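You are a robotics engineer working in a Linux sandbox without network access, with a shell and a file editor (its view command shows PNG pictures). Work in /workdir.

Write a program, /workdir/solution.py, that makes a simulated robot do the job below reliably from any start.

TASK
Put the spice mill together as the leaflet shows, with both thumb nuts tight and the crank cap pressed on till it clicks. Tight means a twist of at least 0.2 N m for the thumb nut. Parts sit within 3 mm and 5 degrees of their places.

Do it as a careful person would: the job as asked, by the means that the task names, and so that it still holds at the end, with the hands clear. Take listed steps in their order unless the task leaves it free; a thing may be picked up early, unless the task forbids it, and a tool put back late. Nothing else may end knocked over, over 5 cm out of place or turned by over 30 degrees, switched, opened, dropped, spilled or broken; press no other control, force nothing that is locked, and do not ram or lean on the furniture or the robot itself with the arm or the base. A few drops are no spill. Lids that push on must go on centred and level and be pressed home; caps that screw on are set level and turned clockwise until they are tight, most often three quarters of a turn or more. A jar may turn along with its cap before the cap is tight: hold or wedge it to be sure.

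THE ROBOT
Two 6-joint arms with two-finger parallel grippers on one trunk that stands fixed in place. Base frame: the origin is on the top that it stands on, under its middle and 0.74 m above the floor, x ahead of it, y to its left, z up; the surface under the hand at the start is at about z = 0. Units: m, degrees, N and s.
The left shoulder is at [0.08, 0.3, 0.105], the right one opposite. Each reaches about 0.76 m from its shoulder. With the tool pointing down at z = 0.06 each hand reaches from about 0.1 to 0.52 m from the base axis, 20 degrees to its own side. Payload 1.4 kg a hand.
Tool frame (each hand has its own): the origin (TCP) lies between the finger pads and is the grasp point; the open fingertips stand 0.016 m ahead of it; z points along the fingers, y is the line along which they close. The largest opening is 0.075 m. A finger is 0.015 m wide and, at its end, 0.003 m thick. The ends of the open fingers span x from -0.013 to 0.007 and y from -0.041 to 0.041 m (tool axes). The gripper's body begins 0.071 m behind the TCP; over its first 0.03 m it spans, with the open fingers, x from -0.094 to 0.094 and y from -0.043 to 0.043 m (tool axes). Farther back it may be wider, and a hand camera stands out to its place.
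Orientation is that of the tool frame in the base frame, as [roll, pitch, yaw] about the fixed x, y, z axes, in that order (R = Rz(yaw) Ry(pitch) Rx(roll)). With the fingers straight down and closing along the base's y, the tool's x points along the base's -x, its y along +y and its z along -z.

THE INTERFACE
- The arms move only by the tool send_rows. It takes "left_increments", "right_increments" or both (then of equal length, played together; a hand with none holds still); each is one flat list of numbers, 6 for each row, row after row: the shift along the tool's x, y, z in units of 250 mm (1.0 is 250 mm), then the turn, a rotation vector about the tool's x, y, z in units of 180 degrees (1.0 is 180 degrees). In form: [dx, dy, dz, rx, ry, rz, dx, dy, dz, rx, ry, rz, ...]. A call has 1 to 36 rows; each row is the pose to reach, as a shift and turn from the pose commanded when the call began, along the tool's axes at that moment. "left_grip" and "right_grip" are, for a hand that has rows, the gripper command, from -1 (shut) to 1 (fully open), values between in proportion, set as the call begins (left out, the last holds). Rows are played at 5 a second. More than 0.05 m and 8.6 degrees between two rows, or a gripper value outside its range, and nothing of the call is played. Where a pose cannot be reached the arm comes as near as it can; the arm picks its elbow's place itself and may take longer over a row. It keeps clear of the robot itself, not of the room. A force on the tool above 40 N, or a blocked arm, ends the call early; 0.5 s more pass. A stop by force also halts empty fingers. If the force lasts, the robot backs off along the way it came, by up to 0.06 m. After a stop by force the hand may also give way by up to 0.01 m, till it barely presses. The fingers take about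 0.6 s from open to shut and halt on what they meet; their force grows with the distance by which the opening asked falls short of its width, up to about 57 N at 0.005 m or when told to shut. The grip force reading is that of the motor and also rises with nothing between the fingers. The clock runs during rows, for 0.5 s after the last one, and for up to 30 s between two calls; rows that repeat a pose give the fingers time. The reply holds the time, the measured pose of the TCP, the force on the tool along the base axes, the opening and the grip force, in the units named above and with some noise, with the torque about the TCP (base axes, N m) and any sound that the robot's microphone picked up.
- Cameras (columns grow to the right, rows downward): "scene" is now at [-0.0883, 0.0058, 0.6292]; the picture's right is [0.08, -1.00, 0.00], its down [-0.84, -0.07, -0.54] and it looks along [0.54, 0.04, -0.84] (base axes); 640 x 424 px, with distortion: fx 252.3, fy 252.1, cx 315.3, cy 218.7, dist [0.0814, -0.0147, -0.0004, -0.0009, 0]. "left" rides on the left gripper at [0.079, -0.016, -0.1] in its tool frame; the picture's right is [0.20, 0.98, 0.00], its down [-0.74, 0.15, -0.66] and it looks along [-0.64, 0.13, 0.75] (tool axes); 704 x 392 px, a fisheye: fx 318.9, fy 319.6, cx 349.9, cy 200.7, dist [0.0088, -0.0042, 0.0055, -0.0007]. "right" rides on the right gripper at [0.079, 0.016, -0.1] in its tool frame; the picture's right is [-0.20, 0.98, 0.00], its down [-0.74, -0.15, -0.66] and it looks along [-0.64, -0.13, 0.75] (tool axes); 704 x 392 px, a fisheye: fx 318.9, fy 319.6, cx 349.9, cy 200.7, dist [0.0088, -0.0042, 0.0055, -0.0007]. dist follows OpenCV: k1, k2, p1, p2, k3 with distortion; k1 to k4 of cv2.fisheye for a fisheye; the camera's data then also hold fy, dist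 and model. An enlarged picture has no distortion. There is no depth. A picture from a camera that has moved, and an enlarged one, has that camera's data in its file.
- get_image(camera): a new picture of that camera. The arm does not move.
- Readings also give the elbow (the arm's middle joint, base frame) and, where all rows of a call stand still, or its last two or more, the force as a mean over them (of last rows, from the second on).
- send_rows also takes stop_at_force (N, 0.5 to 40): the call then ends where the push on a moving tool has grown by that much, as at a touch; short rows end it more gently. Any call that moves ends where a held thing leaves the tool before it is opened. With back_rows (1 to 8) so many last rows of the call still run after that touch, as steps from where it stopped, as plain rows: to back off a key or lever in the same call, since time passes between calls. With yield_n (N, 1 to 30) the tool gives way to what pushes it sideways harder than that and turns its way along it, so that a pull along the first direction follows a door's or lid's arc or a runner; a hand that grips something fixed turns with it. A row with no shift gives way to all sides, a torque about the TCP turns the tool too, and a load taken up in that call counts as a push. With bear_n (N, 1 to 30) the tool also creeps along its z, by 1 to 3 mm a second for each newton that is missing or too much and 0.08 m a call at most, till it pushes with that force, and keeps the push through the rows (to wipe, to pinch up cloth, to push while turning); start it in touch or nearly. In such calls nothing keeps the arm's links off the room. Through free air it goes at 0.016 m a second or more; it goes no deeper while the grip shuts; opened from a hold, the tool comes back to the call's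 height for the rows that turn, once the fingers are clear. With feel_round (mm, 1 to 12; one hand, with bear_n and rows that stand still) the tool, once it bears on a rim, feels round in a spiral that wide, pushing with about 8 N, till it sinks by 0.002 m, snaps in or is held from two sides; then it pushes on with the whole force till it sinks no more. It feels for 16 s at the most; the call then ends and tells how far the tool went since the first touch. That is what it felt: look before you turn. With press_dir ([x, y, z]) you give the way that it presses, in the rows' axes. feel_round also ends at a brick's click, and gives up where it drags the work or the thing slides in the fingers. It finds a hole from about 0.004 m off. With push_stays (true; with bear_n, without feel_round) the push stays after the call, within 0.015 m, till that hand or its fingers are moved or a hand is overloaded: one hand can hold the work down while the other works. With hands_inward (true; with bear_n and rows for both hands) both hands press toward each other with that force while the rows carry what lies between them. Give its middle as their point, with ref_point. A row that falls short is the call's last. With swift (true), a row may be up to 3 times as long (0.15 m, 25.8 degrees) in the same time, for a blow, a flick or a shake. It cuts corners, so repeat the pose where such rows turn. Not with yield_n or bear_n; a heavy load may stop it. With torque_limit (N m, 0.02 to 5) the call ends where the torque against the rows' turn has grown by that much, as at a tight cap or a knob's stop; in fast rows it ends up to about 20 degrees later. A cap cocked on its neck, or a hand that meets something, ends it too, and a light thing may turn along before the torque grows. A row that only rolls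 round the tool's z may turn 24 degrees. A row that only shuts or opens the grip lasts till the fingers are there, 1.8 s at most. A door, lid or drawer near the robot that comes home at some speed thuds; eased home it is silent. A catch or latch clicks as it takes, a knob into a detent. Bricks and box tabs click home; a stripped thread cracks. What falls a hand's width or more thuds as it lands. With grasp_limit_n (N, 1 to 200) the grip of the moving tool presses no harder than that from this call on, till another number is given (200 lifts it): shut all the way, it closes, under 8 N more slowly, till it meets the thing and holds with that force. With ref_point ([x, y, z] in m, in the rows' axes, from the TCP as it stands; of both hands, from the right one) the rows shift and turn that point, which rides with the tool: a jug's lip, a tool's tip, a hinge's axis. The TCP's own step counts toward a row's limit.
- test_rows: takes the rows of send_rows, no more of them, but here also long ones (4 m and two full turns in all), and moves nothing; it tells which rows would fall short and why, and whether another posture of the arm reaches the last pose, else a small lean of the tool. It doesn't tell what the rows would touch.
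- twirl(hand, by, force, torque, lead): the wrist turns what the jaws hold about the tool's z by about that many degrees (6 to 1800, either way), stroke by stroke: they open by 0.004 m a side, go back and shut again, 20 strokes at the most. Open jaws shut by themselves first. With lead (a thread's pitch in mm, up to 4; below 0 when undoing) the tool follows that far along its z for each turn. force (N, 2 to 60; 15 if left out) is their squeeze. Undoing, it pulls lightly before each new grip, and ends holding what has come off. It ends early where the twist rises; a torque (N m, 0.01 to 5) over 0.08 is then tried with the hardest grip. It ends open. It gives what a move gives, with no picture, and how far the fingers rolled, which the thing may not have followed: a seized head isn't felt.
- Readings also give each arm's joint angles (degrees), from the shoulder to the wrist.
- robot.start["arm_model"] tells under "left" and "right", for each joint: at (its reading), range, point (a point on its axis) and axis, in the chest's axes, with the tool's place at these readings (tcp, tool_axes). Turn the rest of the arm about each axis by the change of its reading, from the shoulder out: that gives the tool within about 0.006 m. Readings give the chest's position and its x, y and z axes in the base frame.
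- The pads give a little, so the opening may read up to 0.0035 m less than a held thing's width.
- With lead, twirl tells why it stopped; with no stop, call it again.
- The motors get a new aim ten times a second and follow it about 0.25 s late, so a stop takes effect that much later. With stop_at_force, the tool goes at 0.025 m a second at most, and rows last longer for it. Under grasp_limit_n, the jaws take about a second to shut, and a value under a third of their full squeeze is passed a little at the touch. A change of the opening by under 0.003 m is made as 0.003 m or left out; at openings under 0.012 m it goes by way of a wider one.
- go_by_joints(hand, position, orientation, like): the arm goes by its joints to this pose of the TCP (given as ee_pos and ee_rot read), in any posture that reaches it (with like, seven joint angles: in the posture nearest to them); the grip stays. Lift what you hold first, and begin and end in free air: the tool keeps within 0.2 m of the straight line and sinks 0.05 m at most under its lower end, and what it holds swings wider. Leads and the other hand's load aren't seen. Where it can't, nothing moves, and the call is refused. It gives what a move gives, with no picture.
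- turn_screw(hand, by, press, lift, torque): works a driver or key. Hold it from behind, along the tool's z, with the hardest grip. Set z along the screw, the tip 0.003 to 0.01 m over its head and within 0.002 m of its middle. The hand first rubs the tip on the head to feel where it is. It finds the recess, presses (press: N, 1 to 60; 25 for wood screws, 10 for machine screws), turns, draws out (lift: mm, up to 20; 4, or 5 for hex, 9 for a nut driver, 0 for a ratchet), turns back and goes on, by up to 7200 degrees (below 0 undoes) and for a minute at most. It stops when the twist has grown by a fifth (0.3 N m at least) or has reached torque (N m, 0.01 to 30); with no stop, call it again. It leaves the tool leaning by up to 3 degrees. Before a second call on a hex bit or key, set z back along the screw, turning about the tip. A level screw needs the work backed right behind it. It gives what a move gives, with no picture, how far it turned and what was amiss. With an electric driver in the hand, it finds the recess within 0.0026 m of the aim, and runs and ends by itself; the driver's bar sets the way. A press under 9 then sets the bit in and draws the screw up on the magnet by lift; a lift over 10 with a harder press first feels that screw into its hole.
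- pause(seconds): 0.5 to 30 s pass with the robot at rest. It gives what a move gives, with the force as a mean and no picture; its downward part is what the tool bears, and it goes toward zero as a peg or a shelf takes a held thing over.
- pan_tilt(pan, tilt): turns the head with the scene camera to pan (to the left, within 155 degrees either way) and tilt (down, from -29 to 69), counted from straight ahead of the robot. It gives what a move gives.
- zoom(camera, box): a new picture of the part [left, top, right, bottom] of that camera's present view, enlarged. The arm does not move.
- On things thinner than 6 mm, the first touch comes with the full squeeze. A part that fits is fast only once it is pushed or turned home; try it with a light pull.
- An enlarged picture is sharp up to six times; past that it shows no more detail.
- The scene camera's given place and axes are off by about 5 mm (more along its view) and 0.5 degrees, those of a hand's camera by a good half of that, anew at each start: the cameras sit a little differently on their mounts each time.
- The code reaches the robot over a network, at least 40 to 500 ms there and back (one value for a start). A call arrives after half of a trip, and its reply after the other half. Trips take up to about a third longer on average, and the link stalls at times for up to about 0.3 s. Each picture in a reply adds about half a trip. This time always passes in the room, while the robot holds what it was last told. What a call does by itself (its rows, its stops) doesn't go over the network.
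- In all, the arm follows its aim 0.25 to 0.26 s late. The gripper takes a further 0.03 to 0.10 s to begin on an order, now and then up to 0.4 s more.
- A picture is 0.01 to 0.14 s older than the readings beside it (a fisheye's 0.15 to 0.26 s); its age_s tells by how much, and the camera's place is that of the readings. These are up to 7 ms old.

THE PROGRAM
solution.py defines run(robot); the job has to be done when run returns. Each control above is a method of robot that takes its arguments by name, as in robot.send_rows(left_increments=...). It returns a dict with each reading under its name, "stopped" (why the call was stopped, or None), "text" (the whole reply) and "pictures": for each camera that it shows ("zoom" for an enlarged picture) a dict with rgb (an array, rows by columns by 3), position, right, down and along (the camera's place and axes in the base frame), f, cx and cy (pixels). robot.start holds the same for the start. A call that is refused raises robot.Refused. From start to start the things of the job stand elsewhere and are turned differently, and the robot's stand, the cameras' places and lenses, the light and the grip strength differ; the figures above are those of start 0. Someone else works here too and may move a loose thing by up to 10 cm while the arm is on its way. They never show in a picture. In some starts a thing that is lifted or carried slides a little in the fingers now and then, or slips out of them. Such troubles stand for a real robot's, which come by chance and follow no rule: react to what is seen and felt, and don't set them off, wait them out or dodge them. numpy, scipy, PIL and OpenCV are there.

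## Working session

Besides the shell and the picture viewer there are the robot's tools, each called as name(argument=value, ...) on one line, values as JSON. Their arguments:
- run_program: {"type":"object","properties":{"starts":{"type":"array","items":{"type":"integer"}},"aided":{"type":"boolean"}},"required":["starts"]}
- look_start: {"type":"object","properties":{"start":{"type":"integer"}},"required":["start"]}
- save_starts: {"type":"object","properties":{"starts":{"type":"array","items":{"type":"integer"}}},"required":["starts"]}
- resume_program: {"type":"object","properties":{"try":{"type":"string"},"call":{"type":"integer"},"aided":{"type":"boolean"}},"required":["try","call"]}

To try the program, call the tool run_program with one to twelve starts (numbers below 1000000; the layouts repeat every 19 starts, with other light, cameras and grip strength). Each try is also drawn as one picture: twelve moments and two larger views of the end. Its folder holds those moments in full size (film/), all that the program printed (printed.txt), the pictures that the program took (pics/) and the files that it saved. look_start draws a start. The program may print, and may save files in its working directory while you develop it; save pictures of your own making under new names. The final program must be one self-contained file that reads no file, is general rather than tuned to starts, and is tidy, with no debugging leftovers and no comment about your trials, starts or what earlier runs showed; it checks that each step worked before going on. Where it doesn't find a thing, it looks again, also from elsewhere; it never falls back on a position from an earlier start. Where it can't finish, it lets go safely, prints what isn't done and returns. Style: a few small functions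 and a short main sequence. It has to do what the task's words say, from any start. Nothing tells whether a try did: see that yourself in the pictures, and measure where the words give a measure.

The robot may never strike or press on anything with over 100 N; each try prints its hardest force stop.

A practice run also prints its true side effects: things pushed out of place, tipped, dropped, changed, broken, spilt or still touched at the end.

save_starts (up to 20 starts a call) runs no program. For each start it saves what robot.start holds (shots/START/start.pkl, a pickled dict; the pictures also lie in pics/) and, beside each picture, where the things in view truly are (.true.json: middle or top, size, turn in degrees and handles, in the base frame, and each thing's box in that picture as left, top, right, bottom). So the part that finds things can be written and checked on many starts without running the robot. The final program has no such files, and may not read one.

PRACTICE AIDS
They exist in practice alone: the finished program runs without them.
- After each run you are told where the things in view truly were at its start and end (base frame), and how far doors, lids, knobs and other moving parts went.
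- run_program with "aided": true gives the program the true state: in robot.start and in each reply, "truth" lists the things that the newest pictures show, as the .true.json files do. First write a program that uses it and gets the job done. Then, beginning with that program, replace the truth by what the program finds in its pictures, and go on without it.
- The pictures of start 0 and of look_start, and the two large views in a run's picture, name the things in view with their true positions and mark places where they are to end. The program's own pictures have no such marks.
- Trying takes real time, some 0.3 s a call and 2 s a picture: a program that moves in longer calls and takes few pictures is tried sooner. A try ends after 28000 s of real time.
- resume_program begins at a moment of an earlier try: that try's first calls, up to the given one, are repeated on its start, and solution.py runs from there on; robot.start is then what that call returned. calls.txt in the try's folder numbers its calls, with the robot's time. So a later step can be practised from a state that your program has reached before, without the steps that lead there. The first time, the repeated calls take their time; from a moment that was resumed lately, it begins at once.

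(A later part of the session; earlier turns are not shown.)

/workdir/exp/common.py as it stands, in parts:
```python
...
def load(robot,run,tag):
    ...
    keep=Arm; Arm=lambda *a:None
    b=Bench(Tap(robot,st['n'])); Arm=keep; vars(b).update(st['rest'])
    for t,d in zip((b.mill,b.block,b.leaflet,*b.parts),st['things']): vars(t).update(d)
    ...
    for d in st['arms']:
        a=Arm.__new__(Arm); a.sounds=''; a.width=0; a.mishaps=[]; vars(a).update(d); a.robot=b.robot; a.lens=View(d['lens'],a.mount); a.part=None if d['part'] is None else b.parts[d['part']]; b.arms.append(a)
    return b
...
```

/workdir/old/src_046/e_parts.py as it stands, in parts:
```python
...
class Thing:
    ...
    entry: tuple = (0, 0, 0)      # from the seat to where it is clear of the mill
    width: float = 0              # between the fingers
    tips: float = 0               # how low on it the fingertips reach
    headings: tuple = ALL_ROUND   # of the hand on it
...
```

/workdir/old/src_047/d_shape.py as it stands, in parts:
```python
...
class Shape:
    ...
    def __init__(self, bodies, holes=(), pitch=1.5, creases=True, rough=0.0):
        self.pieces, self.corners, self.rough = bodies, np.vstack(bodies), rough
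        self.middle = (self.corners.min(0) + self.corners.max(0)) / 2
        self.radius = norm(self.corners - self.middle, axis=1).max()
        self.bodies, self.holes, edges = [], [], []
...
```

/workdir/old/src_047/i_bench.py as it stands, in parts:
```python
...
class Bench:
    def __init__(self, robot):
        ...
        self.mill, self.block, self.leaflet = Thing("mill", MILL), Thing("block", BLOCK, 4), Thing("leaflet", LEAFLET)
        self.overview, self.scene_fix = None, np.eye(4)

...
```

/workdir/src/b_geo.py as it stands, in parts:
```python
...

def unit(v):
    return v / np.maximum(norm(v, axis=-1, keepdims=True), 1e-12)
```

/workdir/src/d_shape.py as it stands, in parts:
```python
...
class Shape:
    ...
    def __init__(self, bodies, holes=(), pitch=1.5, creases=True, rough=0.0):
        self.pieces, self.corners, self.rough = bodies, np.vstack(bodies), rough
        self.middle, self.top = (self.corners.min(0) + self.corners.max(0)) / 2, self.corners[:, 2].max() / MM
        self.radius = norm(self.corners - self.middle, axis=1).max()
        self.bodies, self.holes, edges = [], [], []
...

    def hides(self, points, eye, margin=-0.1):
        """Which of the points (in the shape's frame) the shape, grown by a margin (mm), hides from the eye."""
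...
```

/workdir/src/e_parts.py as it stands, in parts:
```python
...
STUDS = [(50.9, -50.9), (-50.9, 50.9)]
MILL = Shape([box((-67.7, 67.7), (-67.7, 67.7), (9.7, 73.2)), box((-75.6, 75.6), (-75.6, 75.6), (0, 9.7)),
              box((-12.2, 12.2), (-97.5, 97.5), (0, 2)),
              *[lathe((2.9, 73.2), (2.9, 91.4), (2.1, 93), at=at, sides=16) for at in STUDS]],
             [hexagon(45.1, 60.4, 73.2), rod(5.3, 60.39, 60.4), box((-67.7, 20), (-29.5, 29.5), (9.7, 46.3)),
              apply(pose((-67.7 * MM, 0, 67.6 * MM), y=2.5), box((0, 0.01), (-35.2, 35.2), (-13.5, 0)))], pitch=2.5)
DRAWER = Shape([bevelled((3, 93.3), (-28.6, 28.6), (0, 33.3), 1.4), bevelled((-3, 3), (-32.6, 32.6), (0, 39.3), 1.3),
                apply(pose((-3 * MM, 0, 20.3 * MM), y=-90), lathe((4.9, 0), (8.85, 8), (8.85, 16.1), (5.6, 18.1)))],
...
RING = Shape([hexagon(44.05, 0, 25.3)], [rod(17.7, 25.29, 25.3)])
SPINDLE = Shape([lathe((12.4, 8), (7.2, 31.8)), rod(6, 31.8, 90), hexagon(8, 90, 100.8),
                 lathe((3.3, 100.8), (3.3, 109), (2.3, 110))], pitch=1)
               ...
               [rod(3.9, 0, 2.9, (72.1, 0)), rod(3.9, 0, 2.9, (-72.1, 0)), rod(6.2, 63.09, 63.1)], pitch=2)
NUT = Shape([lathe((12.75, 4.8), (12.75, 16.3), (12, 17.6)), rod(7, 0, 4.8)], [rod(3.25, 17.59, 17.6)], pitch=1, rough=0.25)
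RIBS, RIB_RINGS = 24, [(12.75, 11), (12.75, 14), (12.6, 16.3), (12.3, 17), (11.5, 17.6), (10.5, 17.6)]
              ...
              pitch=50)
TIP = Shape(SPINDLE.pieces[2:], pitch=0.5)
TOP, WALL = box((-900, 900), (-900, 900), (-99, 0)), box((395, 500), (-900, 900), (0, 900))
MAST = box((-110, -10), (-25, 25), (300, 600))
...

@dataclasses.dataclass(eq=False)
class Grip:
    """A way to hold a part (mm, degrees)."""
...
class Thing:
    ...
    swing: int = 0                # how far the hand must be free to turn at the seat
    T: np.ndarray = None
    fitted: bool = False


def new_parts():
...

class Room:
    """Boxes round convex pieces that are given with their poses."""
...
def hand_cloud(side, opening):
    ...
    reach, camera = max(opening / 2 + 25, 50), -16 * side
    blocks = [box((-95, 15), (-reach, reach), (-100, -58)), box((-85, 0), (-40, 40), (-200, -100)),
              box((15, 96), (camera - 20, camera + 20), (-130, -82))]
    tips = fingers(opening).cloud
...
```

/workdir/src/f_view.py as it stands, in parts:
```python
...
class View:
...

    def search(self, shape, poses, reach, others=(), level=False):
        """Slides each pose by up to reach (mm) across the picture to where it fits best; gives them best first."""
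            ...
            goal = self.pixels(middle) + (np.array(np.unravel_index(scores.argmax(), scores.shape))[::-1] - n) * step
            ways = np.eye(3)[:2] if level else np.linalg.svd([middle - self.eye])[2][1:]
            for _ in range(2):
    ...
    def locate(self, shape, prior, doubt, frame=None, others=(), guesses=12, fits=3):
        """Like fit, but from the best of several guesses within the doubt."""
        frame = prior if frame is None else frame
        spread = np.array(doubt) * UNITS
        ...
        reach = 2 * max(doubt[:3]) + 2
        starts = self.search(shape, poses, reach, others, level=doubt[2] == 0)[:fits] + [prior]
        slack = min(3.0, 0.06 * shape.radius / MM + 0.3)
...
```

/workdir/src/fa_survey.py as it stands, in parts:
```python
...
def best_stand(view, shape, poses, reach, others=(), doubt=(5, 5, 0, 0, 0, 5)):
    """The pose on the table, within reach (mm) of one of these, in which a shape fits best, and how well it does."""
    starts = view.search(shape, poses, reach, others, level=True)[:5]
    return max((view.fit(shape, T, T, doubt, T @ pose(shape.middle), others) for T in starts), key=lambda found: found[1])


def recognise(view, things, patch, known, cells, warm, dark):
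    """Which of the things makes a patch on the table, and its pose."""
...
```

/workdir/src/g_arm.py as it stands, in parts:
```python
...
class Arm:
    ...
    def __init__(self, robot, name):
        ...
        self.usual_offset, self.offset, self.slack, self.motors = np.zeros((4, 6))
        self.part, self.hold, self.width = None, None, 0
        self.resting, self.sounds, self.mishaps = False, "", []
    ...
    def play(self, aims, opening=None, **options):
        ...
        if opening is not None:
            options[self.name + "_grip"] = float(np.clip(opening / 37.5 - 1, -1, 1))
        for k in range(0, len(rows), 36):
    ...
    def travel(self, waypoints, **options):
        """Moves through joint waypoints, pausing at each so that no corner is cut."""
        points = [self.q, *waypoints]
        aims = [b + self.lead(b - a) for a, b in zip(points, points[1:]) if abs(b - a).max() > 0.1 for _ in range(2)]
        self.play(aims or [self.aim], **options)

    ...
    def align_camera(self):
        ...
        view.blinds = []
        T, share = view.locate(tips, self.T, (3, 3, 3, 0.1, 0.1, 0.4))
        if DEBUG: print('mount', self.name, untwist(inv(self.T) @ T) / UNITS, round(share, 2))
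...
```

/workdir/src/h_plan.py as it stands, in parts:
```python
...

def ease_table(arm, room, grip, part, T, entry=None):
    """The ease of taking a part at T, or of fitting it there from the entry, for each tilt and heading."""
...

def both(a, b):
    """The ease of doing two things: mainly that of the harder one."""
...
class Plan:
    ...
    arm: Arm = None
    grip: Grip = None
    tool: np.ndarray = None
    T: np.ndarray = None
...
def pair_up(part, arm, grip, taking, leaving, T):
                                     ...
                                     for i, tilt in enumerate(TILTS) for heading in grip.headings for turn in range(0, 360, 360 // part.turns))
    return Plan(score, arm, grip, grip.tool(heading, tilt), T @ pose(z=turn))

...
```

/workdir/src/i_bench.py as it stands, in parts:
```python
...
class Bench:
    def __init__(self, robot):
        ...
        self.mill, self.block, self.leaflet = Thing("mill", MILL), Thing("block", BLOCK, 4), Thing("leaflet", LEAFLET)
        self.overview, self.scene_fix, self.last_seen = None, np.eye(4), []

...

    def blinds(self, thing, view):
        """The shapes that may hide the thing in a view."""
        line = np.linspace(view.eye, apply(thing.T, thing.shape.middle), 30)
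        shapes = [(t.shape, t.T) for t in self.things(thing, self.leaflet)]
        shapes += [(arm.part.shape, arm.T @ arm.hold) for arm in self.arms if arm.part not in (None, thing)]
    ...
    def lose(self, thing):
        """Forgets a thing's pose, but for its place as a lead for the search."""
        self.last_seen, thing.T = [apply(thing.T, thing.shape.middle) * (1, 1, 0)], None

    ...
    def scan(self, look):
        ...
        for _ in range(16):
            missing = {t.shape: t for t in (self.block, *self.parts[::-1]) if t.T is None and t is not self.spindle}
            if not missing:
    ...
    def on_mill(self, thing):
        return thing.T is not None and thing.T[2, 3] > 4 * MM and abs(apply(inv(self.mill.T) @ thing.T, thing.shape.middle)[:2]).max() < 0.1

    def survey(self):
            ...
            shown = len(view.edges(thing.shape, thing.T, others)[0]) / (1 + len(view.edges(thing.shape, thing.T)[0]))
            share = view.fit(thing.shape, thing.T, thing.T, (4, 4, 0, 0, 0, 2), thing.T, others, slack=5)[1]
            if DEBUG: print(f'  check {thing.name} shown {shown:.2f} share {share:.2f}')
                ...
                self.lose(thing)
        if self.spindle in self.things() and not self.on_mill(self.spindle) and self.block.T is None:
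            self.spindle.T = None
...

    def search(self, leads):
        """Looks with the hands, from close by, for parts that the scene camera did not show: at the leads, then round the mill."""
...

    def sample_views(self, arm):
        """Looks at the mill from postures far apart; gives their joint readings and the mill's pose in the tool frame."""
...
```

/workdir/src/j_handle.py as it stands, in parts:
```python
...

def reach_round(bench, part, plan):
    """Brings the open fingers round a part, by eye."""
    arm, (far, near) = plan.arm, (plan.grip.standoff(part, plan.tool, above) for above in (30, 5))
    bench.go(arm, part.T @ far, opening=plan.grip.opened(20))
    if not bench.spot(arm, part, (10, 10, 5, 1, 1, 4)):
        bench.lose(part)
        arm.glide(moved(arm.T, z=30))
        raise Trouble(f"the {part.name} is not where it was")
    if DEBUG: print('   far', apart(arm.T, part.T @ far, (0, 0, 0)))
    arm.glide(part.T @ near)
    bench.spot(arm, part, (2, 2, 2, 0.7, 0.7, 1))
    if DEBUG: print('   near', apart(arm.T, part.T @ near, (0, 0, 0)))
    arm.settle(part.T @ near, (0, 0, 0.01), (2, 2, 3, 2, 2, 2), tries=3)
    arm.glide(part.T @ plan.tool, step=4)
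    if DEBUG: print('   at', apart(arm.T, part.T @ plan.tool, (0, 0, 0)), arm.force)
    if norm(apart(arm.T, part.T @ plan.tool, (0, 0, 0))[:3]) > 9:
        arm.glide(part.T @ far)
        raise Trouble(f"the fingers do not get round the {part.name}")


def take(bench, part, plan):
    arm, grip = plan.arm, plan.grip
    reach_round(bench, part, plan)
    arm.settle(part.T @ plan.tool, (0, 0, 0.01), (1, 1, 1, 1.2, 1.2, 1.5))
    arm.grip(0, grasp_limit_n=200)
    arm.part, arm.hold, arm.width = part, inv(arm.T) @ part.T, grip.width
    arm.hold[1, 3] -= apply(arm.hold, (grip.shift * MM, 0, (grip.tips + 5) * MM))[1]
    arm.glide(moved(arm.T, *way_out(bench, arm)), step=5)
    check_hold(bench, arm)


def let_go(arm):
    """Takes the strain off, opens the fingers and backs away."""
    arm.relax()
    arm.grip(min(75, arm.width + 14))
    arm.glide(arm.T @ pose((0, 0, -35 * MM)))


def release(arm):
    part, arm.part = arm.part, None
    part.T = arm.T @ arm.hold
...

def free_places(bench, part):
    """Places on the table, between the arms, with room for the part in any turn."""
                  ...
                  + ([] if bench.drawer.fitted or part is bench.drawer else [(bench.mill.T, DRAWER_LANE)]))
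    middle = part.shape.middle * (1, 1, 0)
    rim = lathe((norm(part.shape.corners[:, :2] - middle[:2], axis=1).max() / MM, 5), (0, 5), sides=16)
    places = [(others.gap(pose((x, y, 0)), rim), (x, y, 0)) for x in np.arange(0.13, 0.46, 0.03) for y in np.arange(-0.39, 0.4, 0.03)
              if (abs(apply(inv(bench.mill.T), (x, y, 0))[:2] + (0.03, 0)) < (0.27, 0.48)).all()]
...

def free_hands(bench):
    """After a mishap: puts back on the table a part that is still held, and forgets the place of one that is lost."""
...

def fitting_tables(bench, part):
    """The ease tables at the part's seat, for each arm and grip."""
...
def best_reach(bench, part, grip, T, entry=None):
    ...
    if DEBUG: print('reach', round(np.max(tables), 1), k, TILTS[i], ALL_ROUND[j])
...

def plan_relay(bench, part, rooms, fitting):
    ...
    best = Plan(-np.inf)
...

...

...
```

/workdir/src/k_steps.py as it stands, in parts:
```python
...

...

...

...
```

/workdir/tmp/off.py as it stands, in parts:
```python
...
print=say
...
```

View /workdir/tmp/a.png

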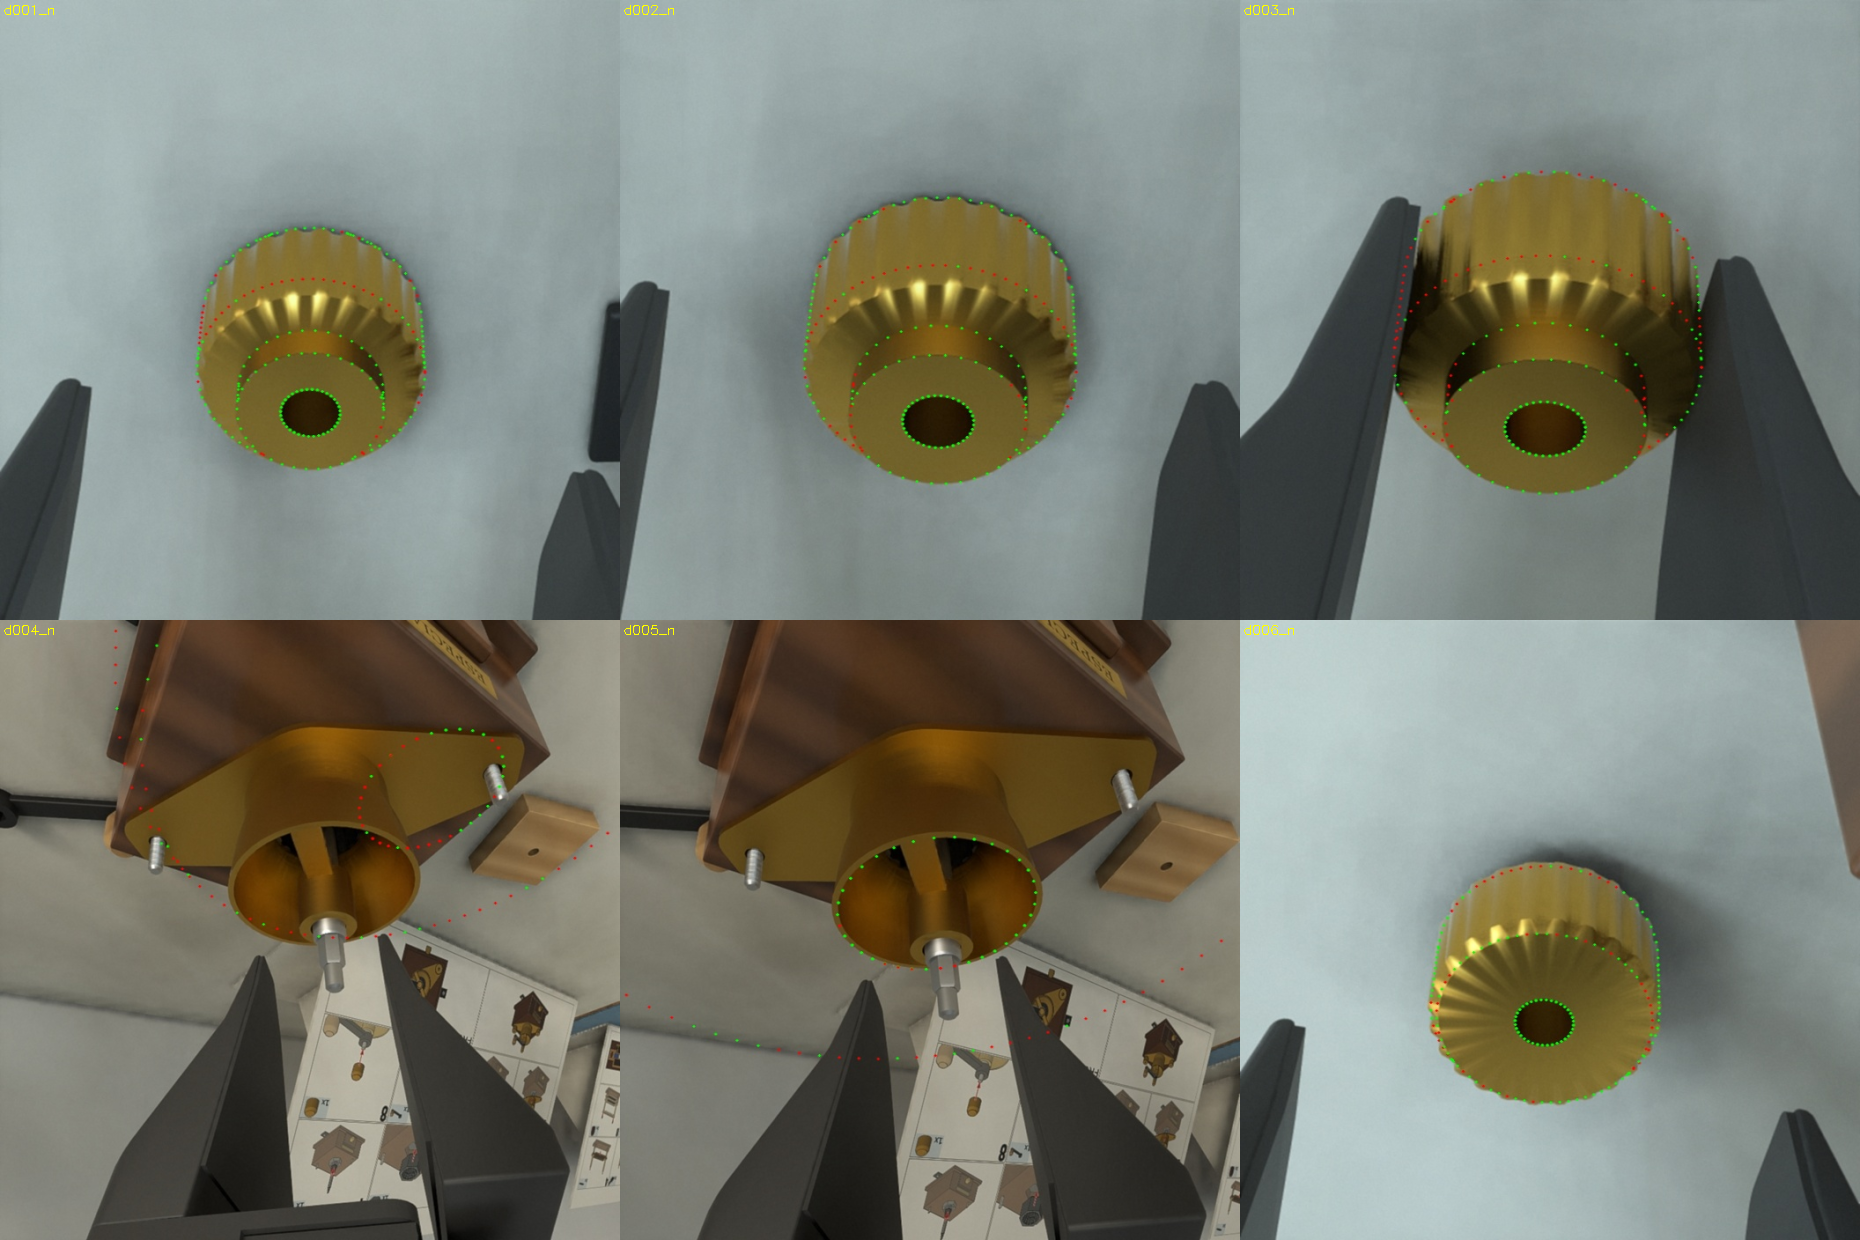

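```bash
cd /workdir && cat > tmp/e1.py <<'EOF'
import sys; sys.path.insert(0,'/workdir')
from ed import *
# geometry helpers
sub('b','''def unit(v):''','''def level(T, point=(0, 0, 0)):
    """A level frame at a point that rides on a pose, with the same heading."""
    return pose(apply(T, point), z=heading(T))


def unit(v):''')
sub('d','''        self.middle, self.top = (self.corners.min(0) + self.corners.max(0)) / 2, self.corners[:, 2].max() / MM
''','''        self.middle = (self.corners.min(0) + self.corners.max(0)) / 2
''')
sub('d','''    def hides(self, points''','''    def heights(self, T):
        return apply(T, self.corners)[:, 2]

    def grounded(self, R):
        """The pose in which the shape, so turned, stands on the table with its middle over the origin."""
        return pose((*-apply(R, self.middle)[:2], -self.heights(R).min())) @ R

    def hides(self, points''')
# shapes
sub('e','''MILL = Shape([box((-67.7, 67.7), (-67.7, 67.7), (9.7, 73.2)), box((-75.6, 75.6), (-75.6, 75.6), (0, 9.7)),
              box((-12.2, 12.2), (-97.5, 97.5), (0, 2)),
              *[lathe((2.9, 73.2), (2.9, 91.4), (2.1, 93), at=at, sides=16) for at in STUDS]],
             [hexagon(45.1, 60.4, 73.2), rod(5.3, 60.39, 60.4), box((-67.7, 20), (-29.5, 29.5), (9.7, 46.3)),
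              apply(pose((-67.7 * MM, 0, 67.6 * MM), y=2.5), box((0, 0.01), (-35.2, 35.2), (-13.5, 0)))], pitch=2.5)
''','''LABEL = apply(pose((-67.7 * MM, 0, 67.6 * MM), y=2.5), box((0, 0.01), (-35.2, 35.2), (-13.5, 0)))
MILL = Shape([box((-67.7, 67.7), (-67.7, 67.7), (9.7, 73.2)), box((-75.6, 75.6), (-75.6, 75.6), (0, 9.7)),
              box((-12.2, 12.2), (-97.5, 97.5), (0, 2)),
              *[lathe((2.9, 73.2), (2.9, 91.4), (2.1, 93), at=at, sides=16) for at in STUDS]],
             [hexagon(45.1, 60.4, 73.2), rod(5.3, 60.39, 60.4), box((-67.7, 20), (-29.5, 29.5), (9.7, 46.3)), LABEL], pitch=2.5)
''')
sub('e','''SPINDLE = Shape([lathe((12.4, 8), (7.2, 31.8)), rod(6, 31.8, 90), hexagon(8, 90, 100.8),''','''SPINDLE = Shape([rod(5, 0, 8), lathe((12.4, 8), (7.2, 31.8)), rod(6, 31.8, 90), hexagon(8, 90, 100.8),''')
sub('e','''NUT = Shape([lathe((12.75, 4.8), (12.75, 16.3), (12, 17.6)), rod(7, 0, 4.8)], [rod(3.25, 17.59, 17.6)], pitch=1, rough=0.25)''',
'''NUT = Shape([lathe((8.2, 4), (12.75, 4.9), (12.75, 16.3), (12, 17.6)), rod(8.15, 0, 4)],
            [rod(3.25, 17.59, 17.6), rod(3.25, 0, 0.01)], pitch=1, rough=0.25)''')
sub('e','''TIP = Shape(SPINDLE.pieces[2:], pitch=0.5)
''','''TIP = Shape(SPINDLE.pieces[3:], pitch=0.5)
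TOWER = Shape([*MILL.pieces[:3], *[corners + (0, 0, 0.0732) for corners in HOPPER.pieces[1:]],
               *[corners + (0, 0, 0.052) for corners in SPINDLE.pieces[2::2]]], [LABEL])
''')
cut('e','''@dataclasses.dataclass(eq=False)
class Grip''','''class Room''','''PADS, FINGERTIPS = pose((-1.5 * MM, 0, 10.5 * MM)), box((-5.6, 6.5), (0,), (15.5,))


@dataclasses.dataclass(eq=False)
class Grip:
    """A way to hold an upright part (mm, degrees)."""
    width: float                  # between the fingers
    tips: float                   # how low on the part the fingertips reach
    shift: float = 0              # along the part's x
    headings: tuple = ALL_ROUND   # of the hand on the part
    fits: bool = True             # good for fitting the part, not just for moving it

    def tool(self, heading, tilt):
        """The tool's pose in the part's frame."""
        height = self.tips + 5 * math.cos(math.radians(tilt)) + 7 * math.sin(math.radians(tilt))
        return hand_down((self.shift * MM, 0, height * MM), heading, tilt) @ inv(PADS)


@dataclasses.dataclass(eq=False)
class Fall:
    """A way in which a fallen part lies, and the turn that brings it nearer to upright (in its frame; mm, degrees)."""
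    down: tuple                   # the way down, as it lies
    then: tuple                   # the way down after the turn
    at: tuple                     # where the fingers take it; they close along the axis of the turn
    width: float                  # between the fingers
    play: int = 16                # how much of the turn may be left to the part's weight

    @property
    def angle(self):
        return np.degrees(np.arccos(unit(np.array(self.down)) @ unit(np.array(self.then))))

    def turned(self, angle):
        """The part's attitude after so many degrees of the turn."""
        y, z, R = unit(np.cross(self.down, self.then)), -unit(np.array(self.down)), np.eye(4)
        R[:3, :3] = np.cross(y, z), y, z
        return pose(y=-angle) @ R

    def tool(self, way, tilt):
        """The tool's pose in the part's frame, one way round or the other."""
        return pose(np.array(self.at) * MM) @ inv(self.turned(0)) @ hand_down((0, 0, 0), 90 + 90 * way, way * tilt) @ inv(PADS)


@dataclasses.dataclass(eq=False)
class Thing:
    """Something on the table, with its pose. The other fields tell how a part is handled (mm, degrees)."""
    name: str
    shape: Shape
    turns: int = 1                # in how many turned positions it is the same
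    warm: bool = True             # of wood or brass
    seat: np.ndarray = None       # its place in the mill's frame
    entry: tuple = (0, 0, 0)      # from the seat to where it is clear of the mill
    grips: list = ()
    falls: list = ()
    swing: int = 0                # how far the hand must be free to turn at the seat
    T: np.ndarray = None
    lost_at: np.ndarray = None    # set from when it is missed till it has been seen from close by
    fitted: bool = False

    def alike(self, T):
        """The poses that come to the same as T."""
        return [T @ pose(z=turn) for turn in range(0, 360, 360 // self.turns)]


def new_parts():
    def seat(x, y, z, turn=0):
        return pose(np.array([x, y, z]) * MM, z=turn)
    foot, head, x, y = (0, 0, -1), (0, 0, 1), (1, 0, 0), (0, 1, 0)
    return [
        Thing("drawer", DRAWER, 1, True, seat(-119, 0, 9.7), (-52, 0, 0),
              [Grip(65, 9, 0, (0, 180)), Grip(57, 9, 39, (0, 180)), Grip(27.5, 15, -7.3, (90, 270)),
               Grip(57, 9, 80, (0, 180), False), Grip(3.4, 20, 91.6, (90, 270), False)],
              [Fall(x, foot, (0, 0, 20), 65, 8), Fall((0.07, 0, 1), x, (0, 0, 19), 65, 0),
               *[Fall((0.045, side, 0), x, (0, -8 * side, 19.6), 39.3, 0) for side in (1, -1)]]),
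        Thing("ring burr", RING, 6, False, seat(0, 0, 60.2), (0, 0, 13), [Grip(44, 15.5, 0, ALL_ROUND[::4])],
              [Fall(y, foot, (0, 0, 14), 50.5), Fall(head, y, (0, 0, 11), 50.5, 8)]),
        Thing("spindle", SPINDLE, 24, False, seat(0, 0, 52), (0, 0, 34), [Grip(12, 66)], [Fall((1, 0, 0.078), foot, (-3, 0, 72), 12)]),
        Thing("hopper", HOPPER, 2, True, seat(0, 0, 73.2, -45), (0, 0, 90), [Grip(21, 50)],
              [Fall((0.33 * side, 0.94, 0.03), foot, (0, 0, 58.5), 21) for side in (1, -1)]),
        *[Thing("thumb nut", NUT, 24, True, seat(*at, 76.6), (0, 0, 18), [Grip(26, 4.5)],
                [Fall(x, foot, (0, 0, 11.5), 26), Fall(head, x, (0, 0, 7), 26, 8), Fall((0.73, 0, -0.68), foot, (0, 0, 11.5), 26)]) for at in STUDS],
        Thing("crank", CRANK, 1, False, seat(0, 0, 142.3, -90), (0, 0, 20), [Grip(18, 2, -3, (30, 150, 210, 330)), Grip(21, 13, 70, fits=False)],
              [Fall((0, side, 0), foot, (70, 0, 21), 21) for side in (1, -1)], 60),
        Thing("crank cap", CAP, 24, True, seat(0, 0, 153.4), (0, 0, 9), [Grip(18, 2)],
              [Fall(x, foot, (-1.8, 0, 10.5), 18), Fall(head, x, (-1.8, 0, 7), 18, 8)])]


def standoff(shape, T, tool, above):
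    """A tool pose on a shape at T, drawn back till the fingertips are so many mm above the shape."""
    rise = shape.heights(T).max() + above * MM - apply(T @ tool, FINGERTIPS)[:, 2].min()
    return T @ tool @ pose((0, 0, rise / min(-0.3, (T @ tool)[2, 2])))


''')
sub('e','''    blocks = [box((-95, 15), (-reach, reach), (-100, -58)), box((-85, 0), (-40, 40), (-200, -100)),
              box((15, 96), (camera - 20, camera + 20), (-130, -82))]''','''    blocks = [box((-75, 15), (-reach, reach), (-71, -58)), box((-95, 15), (-reach, reach), (-100, -71)),
              box((-85, 0), (-40, 40), (-200, -100)), box((15, 96), (camera - 20, camera + 20), (-130, -82))]''')
# view
sub('f','frame = prior if frame is None else frame','frame = level(prior) if frame is None else frame')
sub('f','def search(self, shape, poses, reach, others=(), level=False):','def search(self, shape, poses, reach, others=(), flat=False):')
sub('f','np.eye(3)[:2] if level else','np.eye(3)[:2] if flat else')
sub('f','level=doubt[2] == 0','flat=doubt[2] == 0')
sub('fa','level=True','flat=True')
sub('fa','T @ pose(shape.middle), others)','level(T, shape.middle), others)')
cut('fa','def recognise(',None,'''def stances(thing):
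    """For each way in which the thing may rest, its poses on the table with the middle over the origin."""
    rests = [np.eye(4)] * (thing.shape is not SPINDLE) + [fall.turned(0) for fall in thing.falls if thing.lost_at is not None]
    for R in rests:
        turns = np.arange(0, 360 / (thing.turns if abs(R[2, 2]) > 0.99 else 1), 7.5 if thing.shape.radius > 0.035 else 15)
        yield [pose(z=turn) @ thing.shape.grounded(R) for turn in turns]


def recognise(view, things, patch, known, cells, warm, dark):
    """Which of the things makes a patch on the table, and its pose."""
    spot, found = TABLE[patch].mean(0), [(0, None, None)]
    for thing, poses in [(thing, poses) for thing in things for poses in stances(thing)]:
        shape, doubt = thing.shape, (5, 5, 0, 0, 0, 5) if thing.lost_at is None else (5, 5, 1.5, 1, 1, 5)
        middle = spot + (view.eye - spot) * apply(poses[0], shape.middle)[2] / view.eye[2]
        poses = [pose(middle * (1, 1, 0)) @ T for T in poses]
        if not 0.3 < cover(shape, poses[0], view.eye).sum() / patch.sum() < 7:
            continue
        T, share = best_stand(view, shape, poses, 0.6 * shape.radius / MM + 10, known, doubt)
        covered = cover(shape, T, view.eye)
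        shown, filled = (covered & cells).sum(), (covered & (warm if thing.warm else warm | dark)).sum()
        explained = (covered & patch).sum() / patch.sum()
        if DEBUG > 1 or DEBUG and thing.lost_at is not None: print(f'     {thing.name} {-T[2, :3]} share {share:.2f} shown {shown / covered.sum():.2f} filled {filled / max(shown, 1):.2f} of patch {explained:.2f}')
        if share > 0.55 and shown > min(400, (1.1 - share) * covered.sum()) and filled > 0.45 * shown and explained > 0.35:
            found.append((share ** 3 * explained ** 0.5, thing, T))
    return max(found, key=lambda option: option[0])[1:]


''')
# arm
sub('g','view.locate(tips, self.T, (3, 3, 3, 0.1, 0.1, 0.4))','view.locate(tips, self.T, (3, 3, 3, 0.1, 0.1, 0.4), self.T)')
sub('g','''        """Moves through joint waypoints, pausing at each so that no corner is cut."""''','''        """Moves through joint waypoints, pausing at each so that no corner is cut, and comes to rest."""''')
sub('g','self.play(aims or [self.aim], **options)','self.play(aims + 2 * (aims[-1:] or [self.aim]), **options)')
sub('g','self.part, self.hold, self.width = None, None, 0','self.part, self.hold, self.width, self.asked = None, None, 0, 75')
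sub('g','''            options[self.name + "_grip"] = float(np.clip(opening / 37.5 - 1, -1, 1))''','''            self.asked = min(opening, 75)
            options[self.name + "_grip"] = float(self.asked / 37.5 - 1)''')
# planning
cut('h','def ease_table(','def both(','''def taking_ease(arm, room, shape, T, tool, width):
    """The ease of taking a shape at T by eye, or of putting it there, with this tool pose on it."""
    at, over = T @ tool, standoff(shape, T, tool, 15)
    score = ease(arm, room, [at, moved(at, z=25), over], min(75, width + 20))
    if score > -12:
        score -= np.clip(4 - room.room.gap(np.eye(4), np.linspace(apply(over, arm.lens.eye), at[:3, 3], 20)), 0, 8)
    return score


def fitting_ease(arm, room, T, tool, width, entry):
    """The ease of bringing a held part to T from its entry."""
    return ease(arm, room, [moved(T @ tool, *shift) for shift in ((0, 0, 0), entry, np.add(entry, (0, 0, 8)))], min(75, width + 10))


def ease_table(arm, room, grip, part, T, entry=None):
    """The ease of taking an upright part at T, or of fitting it there from the entry, for each tilt and heading."""
    table = np.full((len(TILTS), len(ALL_ROUND)), -99.0)
    for (i, tilt), heading in itertools.product(enumerate(TILTS), grip.headings if entry is None else ALL_ROUND):
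        tool = grip.tool(heading, tilt)
        score = taking_ease(arm, room, part.shape, T, tool, grip.width) if entry is None else fitting_ease(arm, room, T, tool, grip.width, entry)
        table[i, heading // 15] = score - 0.12 * tilt - 0.01 * abs(inverse(arm.side, T @ tool)[5])
    return table


''')
sub('h','''    grip: Grip = None
''','''    width: float = 0
''')
sub('h','Plan(score, arm, grip, grip.tool','Plan(score, arm, grip.width, grip.tool')
# bench
sub('i','''        self.overview, self.scene_fix, self.last_seen = None, np.eye(4), []''','''        self.overview, self.scene_fix = None, np.eye(4)''')
sub('i','''    def blinds(self, thing, view):''','''    def blinds(self, thing, view, *but):''')
sub('i','self.things(thing, self.leaflet)]','self.things(thing, self.leaflet, *but)]')
sub('i','''        self.last_seen, thing.T = [apply(thing.T, thing.shape.middle) * (1, 1, 0)], None''','''        thing.lost_at, thing.T = apply(thing.T, thing.shape.middle) * (1, 1, 0), None''')
sub('i',''' if t.T is None and t is not self.spindle}''',''' if t.T is None}''')
sub('i','''        return thing.T is not None and thing.T[2, 3] > 4 * MM and abs(apply(inv(self.mill.T) @ thing.T, thing.shape.middle)[:2]).max() < 0.1''',
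'''        return (thing in self.parts and thing.T is not None and thing.shape.heights(thing.T).min() > thing.seat[2, 3] / 2 - MM
                and abs(apply(inv(self.mill.T) @ thing.T, thing.shape.middle)[:2]).max() < 0.1)''')
sub('i','(4, 4, 0, 0, 0, 2), thing.T, others','(4, 4, 0, 0, 0, 2), level(thing.T), others')
sub('i','''        if self.spindle in self.things() and not self.on_mill(self.spindle) and self.block.T is None:''','''        if self.block.T is None and self.spindle in self.things() and lean(self.spindle.T) < 20 and not self.on_mill(self.spindle):''')
cut('i','    def search(self, leads)','    def sample_views','''    def peer(self, point):
        """Brings the hand that has the best view of a place on the table over it; gives the arm, if there is one."""
        options = [(self.hidden(point + lathe((45, 10), (15, 10), sides=12), apply(T, arm.lens.eye)) + 30 * norm(T[:3, 3] - point), arm, T)
                   for arm in self.arms for T in vantages(arm, self.room(arm), point)]
        _, arm, T = min(options, key=lambda option: option[0], default=(0, None, None))
        if arm:
            self.go(arm, T, opening=75)
        return arm

    def update(self):
        """Brings all poses up to date. The hands look from close by at parts that may have fallen, and for hidden ones."""
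        lost = [part for part in self.parts if part.lost_at is not None]
        leads = self.survey()
        for part in lost:
            if part.T is not None:
                self.lose(part)
        leads = [part.lost_at for part in self.parts if part.lost_at is not None and part.T is None] + leads[:3]
        usual = [(0.13, 0), (0.12, 0.16), (0.12, -0.16), (-0.16, 0), (0, 0.3), (0, -0.3), (-0.1, 0.42), (-0.1, -0.42)]
        for point in (*leads, *[apply(self.mill.T, (x, y, 0)) for x, y in usual]):
            arm = any(part.T is None for part in self.parts) and self.peer(point)
            if arm:
                self.scan(arm.look)
        for thing in self.things():
            thing.lost_at = None

    def sight(self, arm, doubt=(2, 2, 2, 0.6, 0.6, 0.6)):
        """Finds where the hand truly is from its view of the mill, with the hopper on it once that is fast."""
        rough, before, arm.offset = doubt[0] > 5, arm.offset, arm.usual_offset
        shape, but = (TOWER, (self.hopper, self.spindle)) if self.nuts[1].fitted else (MILL, ())
        view = arm.look() if rough else arm.look(apply(self.mill.T, (0, 0, 0.075)), 0.11)
        T, share = view.locate(shape, self.mill.T, doubt, arm.T, self.blinds(self.mill, view, *but), *((100, 6) if rough else ()))
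        if DEBUG: print(f'  sight {share:.2f}', apart(arm.T, self.mill.T @ inv(T) @ arm.T, (0, 0, 0)), snap(view, [(shape, T, self.blinds(self.mill, view, *but))], 'sight'))
        if share > 0.55:
            arm.learn(T, self.mill.T)
        else:
            arm.offset = before
        return share > 0.55

''')
# handling
cut('j','def reach_round(','def free_places(','''def reach_round(bench, part, plan):
    """Brings the open fingers round a part, by eye."""
    arm = plan.arm

    def over(height):
        return standoff(part.shape, part.T, plan.tool, height)
    bench.go(arm, over(30), opening=plan.width + 20)
    if not bench.spot(arm, part, (10, 10, 5, 1, 1, 4)):
        bench.lose(part)
        raise Trouble(f"the {part.name} is not where it was")
    if DEBUG: print('   far', apart(arm.T, over(30), (0, 0, 0)))
    arm.glide(over(5))
    bench.spot(arm, part, (2, 2, 2, 0.7, 0.7, 1))
    if DEBUG: print('   near', apart(arm.T, over(5), (0, 0, 0)))
    arm.settle(over(5), (0, 0, 0.01), (2, 2, 3, 2, 2, 2), tries=3)
    arm.glide(part.T @ plan.tool, step=4)
    if DEBUG: print('   at', apart(arm.T, part.T @ plan.tool, (0, 0, 0)), arm.force)
    if norm(apart(arm.T, part.T @ plan.tool, (0, 0, 0))[:3]) > 9:
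        raise Trouble(f"the fingers do not get round the {part.name}")


def take(bench, part, plan):
    arm = plan.arm
    reach_round(bench, part, plan)
    arm.settle(part.T @ plan.tool, (0, 0, 0.01), (1, 1, 1, 1.2, 1.2, 1.5))
    arm.grip(0, grasp_limit_n=200)
    arm.part, arm.hold, arm.width = part, inv(arm.T) @ part.T, plan.width
    arm.hold[1, 3] -= (arm.hold @ plan.tool @ PADS)[1, 3]
    arm.glide(moved(arm.T, *way_out(bench, arm)), step=5)
    check_hold(bench, arm)


def let_go(arm):
    """Takes the strain off, opens the fingers if they are shut on something, and backs away."""
    if arm.opening > arm.asked + 1.5:
        arm.relax()
        arm.grip(arm.opening + 15)
    arm.glide(arm.T @ pose((0, 0, -35 * MM)))


def release(arm):
    part, arm.part = arm.part, None
    part.T = arm.T @ arm.hold
    let_go(arm)


def set_down(bench, arm, T):
    bench.go(arm, moved(T, z=25) @ inv(arm.hold))
    measure_hold(bench, arm)
    arm.glide(moved(T, z=-4) @ inv(arm.hold), step=4)
    part = arm.part
    release(arm)
    if lean(T) > 1:
        bench.lose(part)
    else:
        part.T = pose((*part.T[:2, 3], T[2, 3]), z=heading(part.T))


''')
sub('j','''    middle = part.shape.middle * (1, 1, 0)
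    rim = lathe((norm(part.shape.corners[:, :2] - middle[:2], axis=1).max() / MM, 5), (0, 5), sides=16)
''','''    rim = lathe((part.shape.radius / MM - 2, 5), (0, 5), sides=16)
''')
cut('j','def free_hands(','def fitting_tables(','''def spread(places, shape, R, turns=1):
    """Poses in which a shape in the attitude R stands at these places, turned every way."""
    return [pose(place, z=turn) @ shape.grounded(R) for place in places for turn in range(0, 360 // turns, 30)]


def put_back(bench, arm):
    """Puts the held part down where that is easiest, upright if it can be."""
    part = arm.part
    arm.glide(moved(arm.T, *way_out(bench, arm)), step=5)
    room, places = bench.room(arm), free_places(bench, part)
    poses = part.alike(moved(bench.block.T, z=8)) if part is bench.spindle else spread(places, part.shape, np.eye(4))
    poses += [T for fall in part.falls for T in spread(places, part.shape, fall.turned(0))]
    set_down(bench, arm, max(poses, key=lambda T: ease(arm, room, [T @ inv(arm.hold)], min(75, arm.width + 14)) - 10 * (lean(T) > 1)))


def free_hands(bench):
    """After a mishap: puts back a part that is still held, forgets the place of one that is lost, and lets go of all else."""
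    for arm in bench.arms:
        part = arm.part
        if arm.holds():
            put_back(bench, arm)
        elif part:
            part.T, arm.part = arm.T @ arm.hold, None
            bench.lose(part)
            let_go(arm)
        elif not (arm.sure or arm.resting):
            let_go(arm)


''')
sub('j','Plan(np.max(tables), bench.arms[k], grip, grip.tool','Plan(np.max(tables), bench.arms[k], grip.width, grip.tool')
sub('j','''    for place, turn in itertools.product(free_places(bench, part), range(0, 360 // part.turns, 30)):
        T = pose(place, z=turn) @ pose(part.shape.middle * (-1, -1, 0))
        onward''','''    for T in spread(free_places(bench, part), part.shape, np.eye(4), part.turns):
        onward''')
cut('j','def fetch(','def align(','''def plan_turn(bench, part):
    """The best plan for turning a fallen part nearer to upright, or else for moving it to where that can be done.

    The spindle, which does not stand on the table, is turned straight to its seat."""
    lies = [(-T[2, :3] @ unit(np.array(fall.down)), fall, T) for fall in part.falls for T in part.alike(part.T)]
    best, fall, _ = max(lies, key=lambda lie: lie[0])
    starts = [T for match, other, T in lies if other is fall and match > best - 0.01]
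    rooms, places = {arm: bench.room(arm, part) for arm in bench.arms}, free_places(bench, part)

    @functools.cache
    def ending(arm, way, tilt):
        tool = fall.tool(way, tilt)
        if part is bench.spindle:
            ends = [(fitting_ease(arm, rooms[arm], T, tool, fall.width, part.entry), T) for T in part.alike(bench.mill.T @ part.seat)]
        else:
            short = np.clip(fall.angle - tilt - 36, 0, fall.play)
            ends = [(taking_ease(arm, rooms[arm], part.shape, T, tool, fall.width) - 0.1 * short, T)
                    for T in spread(places, part.shape, fall.turned(fall.angle - short))]
        return max(ends, key=lambda end: end[0])

    def takings(poses, tilts):
        for arm, way, tilt in itertools.product(bench.arms, (1, -1), tilts):
            score, k = max((taking_ease(arm, rooms[arm], part.shape, T, fall.tool(way, tilt), fall.width), k) for k, T in enumerate(poses))
            if score > -8:
                yield score, (arm, way, tilt), poses[k]

    def turning(poses):
        plans = [Plan(both(score, ending(*hand)[0]), hand[0], fall.width, fall.tool(*hand[1:]), ending(*hand)[1], T)
                 for score, hand, T in takings(poses, range(int(fall.angle) - 66, 55, 6))]
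        return max(plans, default=Plan(-np.inf))
    plan = turning(starts)
    if plan.ease < 0:
        moves = list(takings(starts, (-20, 0, 20)))
        for T in spread(places, part.shape, fall.turned(0)):
            for score, (arm, way, tilt), start in moves:
                score = min(score, taking_ease(arm, rooms[arm], part.shape, T, fall.tool(way, tilt), fall.width))
                if score - 2 > plan.ease:
                    plan = max(plan, Plan(min(score, turning([T]).ease) - 2, arm, fall.width, fall.tool(way, tilt), T, start))
    if DEBUG and plan.arm: print('turn', part.name, fall.down, round(plan.ease, 1), plan.arm.name, 'tilts', round(180 - lean(plan.start @ plan.tool)), round(180 - lean(plan.T @ plan.tool)), 'lean', round(lean(plan.start)), round(lean(plan.T)), plan.start[:2, 3], plan.T[:2, 3])
    return plan


def plan_move(bench, part, aside):
    """The best plan for the part's next move, and whether that leads to its seat."""
    if lean(part.T) > 20:
        plan = plan_turn(bench, part)
        part.T = part.T if plan.start is None else plan.start
        return plan, part is bench.spindle and plan.ease > -8 and lean(plan.T) < 20
    rooms, fitting = {arm: bench.room(arm, part) for arm in bench.arms}, fitting_tables(bench, part)
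    direct = Plan(-np.inf) if aside else plan_fit(bench, part, part.T, rooms, fitting)
    relay = Plan(-np.inf) if direct.ease > 0 or part is bench.spindle else plan_relay(bench, part, rooms, fitting)
    if DEBUG and direct.arm: print('plan', part.name, round(direct.ease, 1), direct.arm.name + str(round(direct.width)), round(180 - lean(direct.tool)), round(heading(direct.tool @ pose(y=180))))
    if DEBUG and relay.arm: print('relay', round(relay.ease, 1), relay.arm.name, part.name, relay.width, round(180 - lean(relay.tool)), relay.T[:2, 3], round(heading(relay.T)))
    return (direct, True) if direct.ease + 2 > relay.ease else (relay, False)


def fetch(bench, part, aside=False):
    """Takes the part with a hand that can fit it, after moving or turning it on the table if need be; or just moves it aside."""
    for _ in range(8):
        if part.T is None:
            raise Trouble(f"the {part.name} is not to be found")
        plan, to_seat = plan_move(bench, part, aside)
        if plan.ease < -8:
            break
        take(bench, part, plan)
        if not to_seat:
            set_down(bench, plan.arm, plan.T)
        if part.lost_at is not None:
            bench.update()
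        if to_seat or aside:
            return plan.arm, plan.T
    raise Trouble(f"no hand can take the {part.name}")


''')
sub('h','''    T: np.ndarray = None

    def __lt__''','''    T: np.ndarray = None
    start: np.ndarray = None      # of a fallen part's poses that come to the same, the one that is meant

    def __lt__''')
# steps
sub('k','''    bench.go(arm, moved(last, z=30), opening=42)
    bench.sight(arm)
''','''    bench.go(arm, moved(last, z=30), opening=42)
    bench.sight(arm)
    if not bench.spot(arm, nut, (1, 1, 4, 3, 3, 1)):
        bench.lose(nut)
        raise Trouble("the thumb nut is not on its stud")
''')
sub('k','nut.T, arm.width = moved(seat, z=4), TURNING.width','nut.T = moved(seat, z=4)')
cut('k','def find_hex(','def fit_crank(','''def find_tip(bench, arm):
    """Measures where the top of the spindle stands; gives how its hexagon is turned."""
    spindle = bench.spindle
    spindle.T = bench.mill.T @ spindle.seat
    bench.sight(arm)
    view = arm.look(apply(spindle.T, TIP.middle), 0.015)
    others = bench.blinds(spindle, view)
    centred = view.locate(TIP, spindle.T, (1.2, 1.2, 0.3, 0, 0, 20), others=others)[0]
    poses = [pose(centred[:3, 3], z=heading(spindle.T) + turn) for turn in range(-30, 30, 6)]
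    fits = [view.fit(TIP, T, T, (1, 1, 0.3, 0, 0, 4), T, others, 0.3) for T in poses]
    T, share = max(fits, key=lambda found: found[1])
    if DEBUG: print('  hex', np.array([f[1] for f in fits]), apart(spindle.T, T, (0, 0, 0)), snap(view, [(TIP, T, others)], 'hex'))
    if share < 0.4:
        raise Trouble("the top of the spindle is not to be seen")
    spindle.T = T
    return (heading(inv(bench.mill.T) @ T) + 30) % 60 - 30


''')
sub('k','turn = find_hex(bench, arm)','turn = find_tip(bench, arm)')
sub('k','''    bench.sight(arm)
    bench.spot(arm, bench.crank, (1.2, 1.2, 0.3, 0.3, 0.3, 2))
    seat = moved(seat, *(bench.crank.T - seat)[:2, 3] / MM)
''','''    find_tip(bench, arm)
    seat = moved(seat, *(bench.spindle.T - seat)[:2, 3] / MM)
''')
sub('k','height(arm, seat) < -2.5','height(arm, seat) < -6')
sub('k','seat @ knob.standoff(crank, tool, 25)','standoff(CRANK, seat, tool, 25)')
sub('k','seat @ knob.standoff(crank, tool, 10)','standoff(CRANK, seat, tool, 10)')
sub('k','''    free_hands(bench)
    bench.search(bench.survey())
''','''    bench.update()
''')
sub('k','''    free_hands(bench)
    bench.rest(*bench.arms)''','''    bench.rest(*bench.arms)''')
sub('k','''        try:
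            action(bench, *things)''','''        try:
            free_hands(bench)
            action(bench, *things)''')
sub('exp/common.py',"a.width=0;","a.width=0; a.asked=75;")
sub('exp/common.py',"vars(b).update(st['rest'])","vars(b).update({k:v for k,v in st['rest'].items() if k!='last_seen'})")
EOF
python3 tmp/e1.py && ./mk.sh && cd tmp/off && python3 -c "
exec(open('/workdir/tmp/off.py').read())
for p in new_parts():
    for f in p.falls:
        a=p.shape.grounded(f.turned(0)); b=p.shape.grounded(f.turned(f.angle))
        print(p.name,f.down,round(f.angle),'h',round(apply(a,np.array(f.at)*MM)[2]/MM,1),round(apply(b,np.array(f.at)*MM)[2]/MM,1),(a@f.tool(1,30))[:3,2],(b@f.tool(-1,30))[:3,2], round(lean(b)))
"
```

```text
drawer (1, 0, 0) 90 h 93.3 20.0 [-0.5   0.   -0.87] [ 0.87  0.   -0.5 ] 0
drawer (0.07, 0, 1) 86 h 20.7 93.3 [-0.5   0.   -0.87] [ 0.83  0.   -0.56] 90
drawer (0.045, 1, 0) 87 h 40.7 93.3 [-0.5   0.   -0.87] [ 0.84  0.   -0.54] 90
drawer (0.045, -1, 0) 87 h 40.7 93.3 [-0.5   0.   -0.87] [ 0.84  0.   -0.54] 90
ring burr (0, 1, 0) 90 h 22.0 14.0 [-0.5   0.   -0.87] [ 0.87  0.   -0.5 ] 0
ring burr (0, 0, 1) 90 h 14.3 22.0 [-0.5   0.   -0.87] [ 0.87  0.   -0.5 ] 90
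spindle (1, 0, 0.078) 94 h 10.4 72.0 [-0.5   0.   -0.87] [ 0.9   0.   -0.43] 0
hopper (0.33, 0.94, 0.03) 92 h 37.0 58.5 [-0.5   0.   -0.87] [ 0.88  0.   -0.47] 0
hopper (-0.33, 0.94, 0.03) 92 h 37.0 58.5 [-0.5  -0.   -0.87] [ 0.88 -0.   -0.47] 0
thumb nut (1, 0, 0) 90 h 12.8 11.5 [-0.5   0.   -0.87] [ 0.87  0.   -0.5 ] 0
thumb nut (0, 0, 1) 90 h 10.6 12.8 [-0.5   0.   -0.87] [ 0.87  0.   -0.5 ] 90
thumb nut (0.73, 0, -0.68) 47 h 13.8 11.5 [-0.5   0.   -0.87] [ 0.29  0.   -0.96] 0
thumb nut (1, 0, 0) 90 h 12.8 11.5 [-0.5   0.   -0.87] [ 0.87  0.   -0.5 ] 0
thumb nut (0, 0, 1) 90 h 10.6 12.8 [-0.5   0.   -0.87] [ 0.87  0.   -0.5 ] 90
thumb nut (0.73, 0, -0.68) 47 h 13.8 11.5 [-0.5   0.   -0.87] [ 0.29  0.   -0.96] 0
crank (0, 1, 0) 90 h 10.4 21.0 [-0.5   0.   -0.87] [ 0.87  0.   -0.5 ] 0
crank (0, -1, 0) 90 h 10.4 21.0 [-0.5   0.   -0.87] [ 0.87  0.   -0.5 ] 0
crank cap (1, 0, 0) 90 h 10.7 10.5 [-0.5   0.   -0.87] [ 0.87  0.   -0.5 ] 0
crank cap (0, 0, 1) 90 h 11.5 10.7 [-0.5   0.   -0.87] [ 0.87  0.   -0.5 ] 90
```

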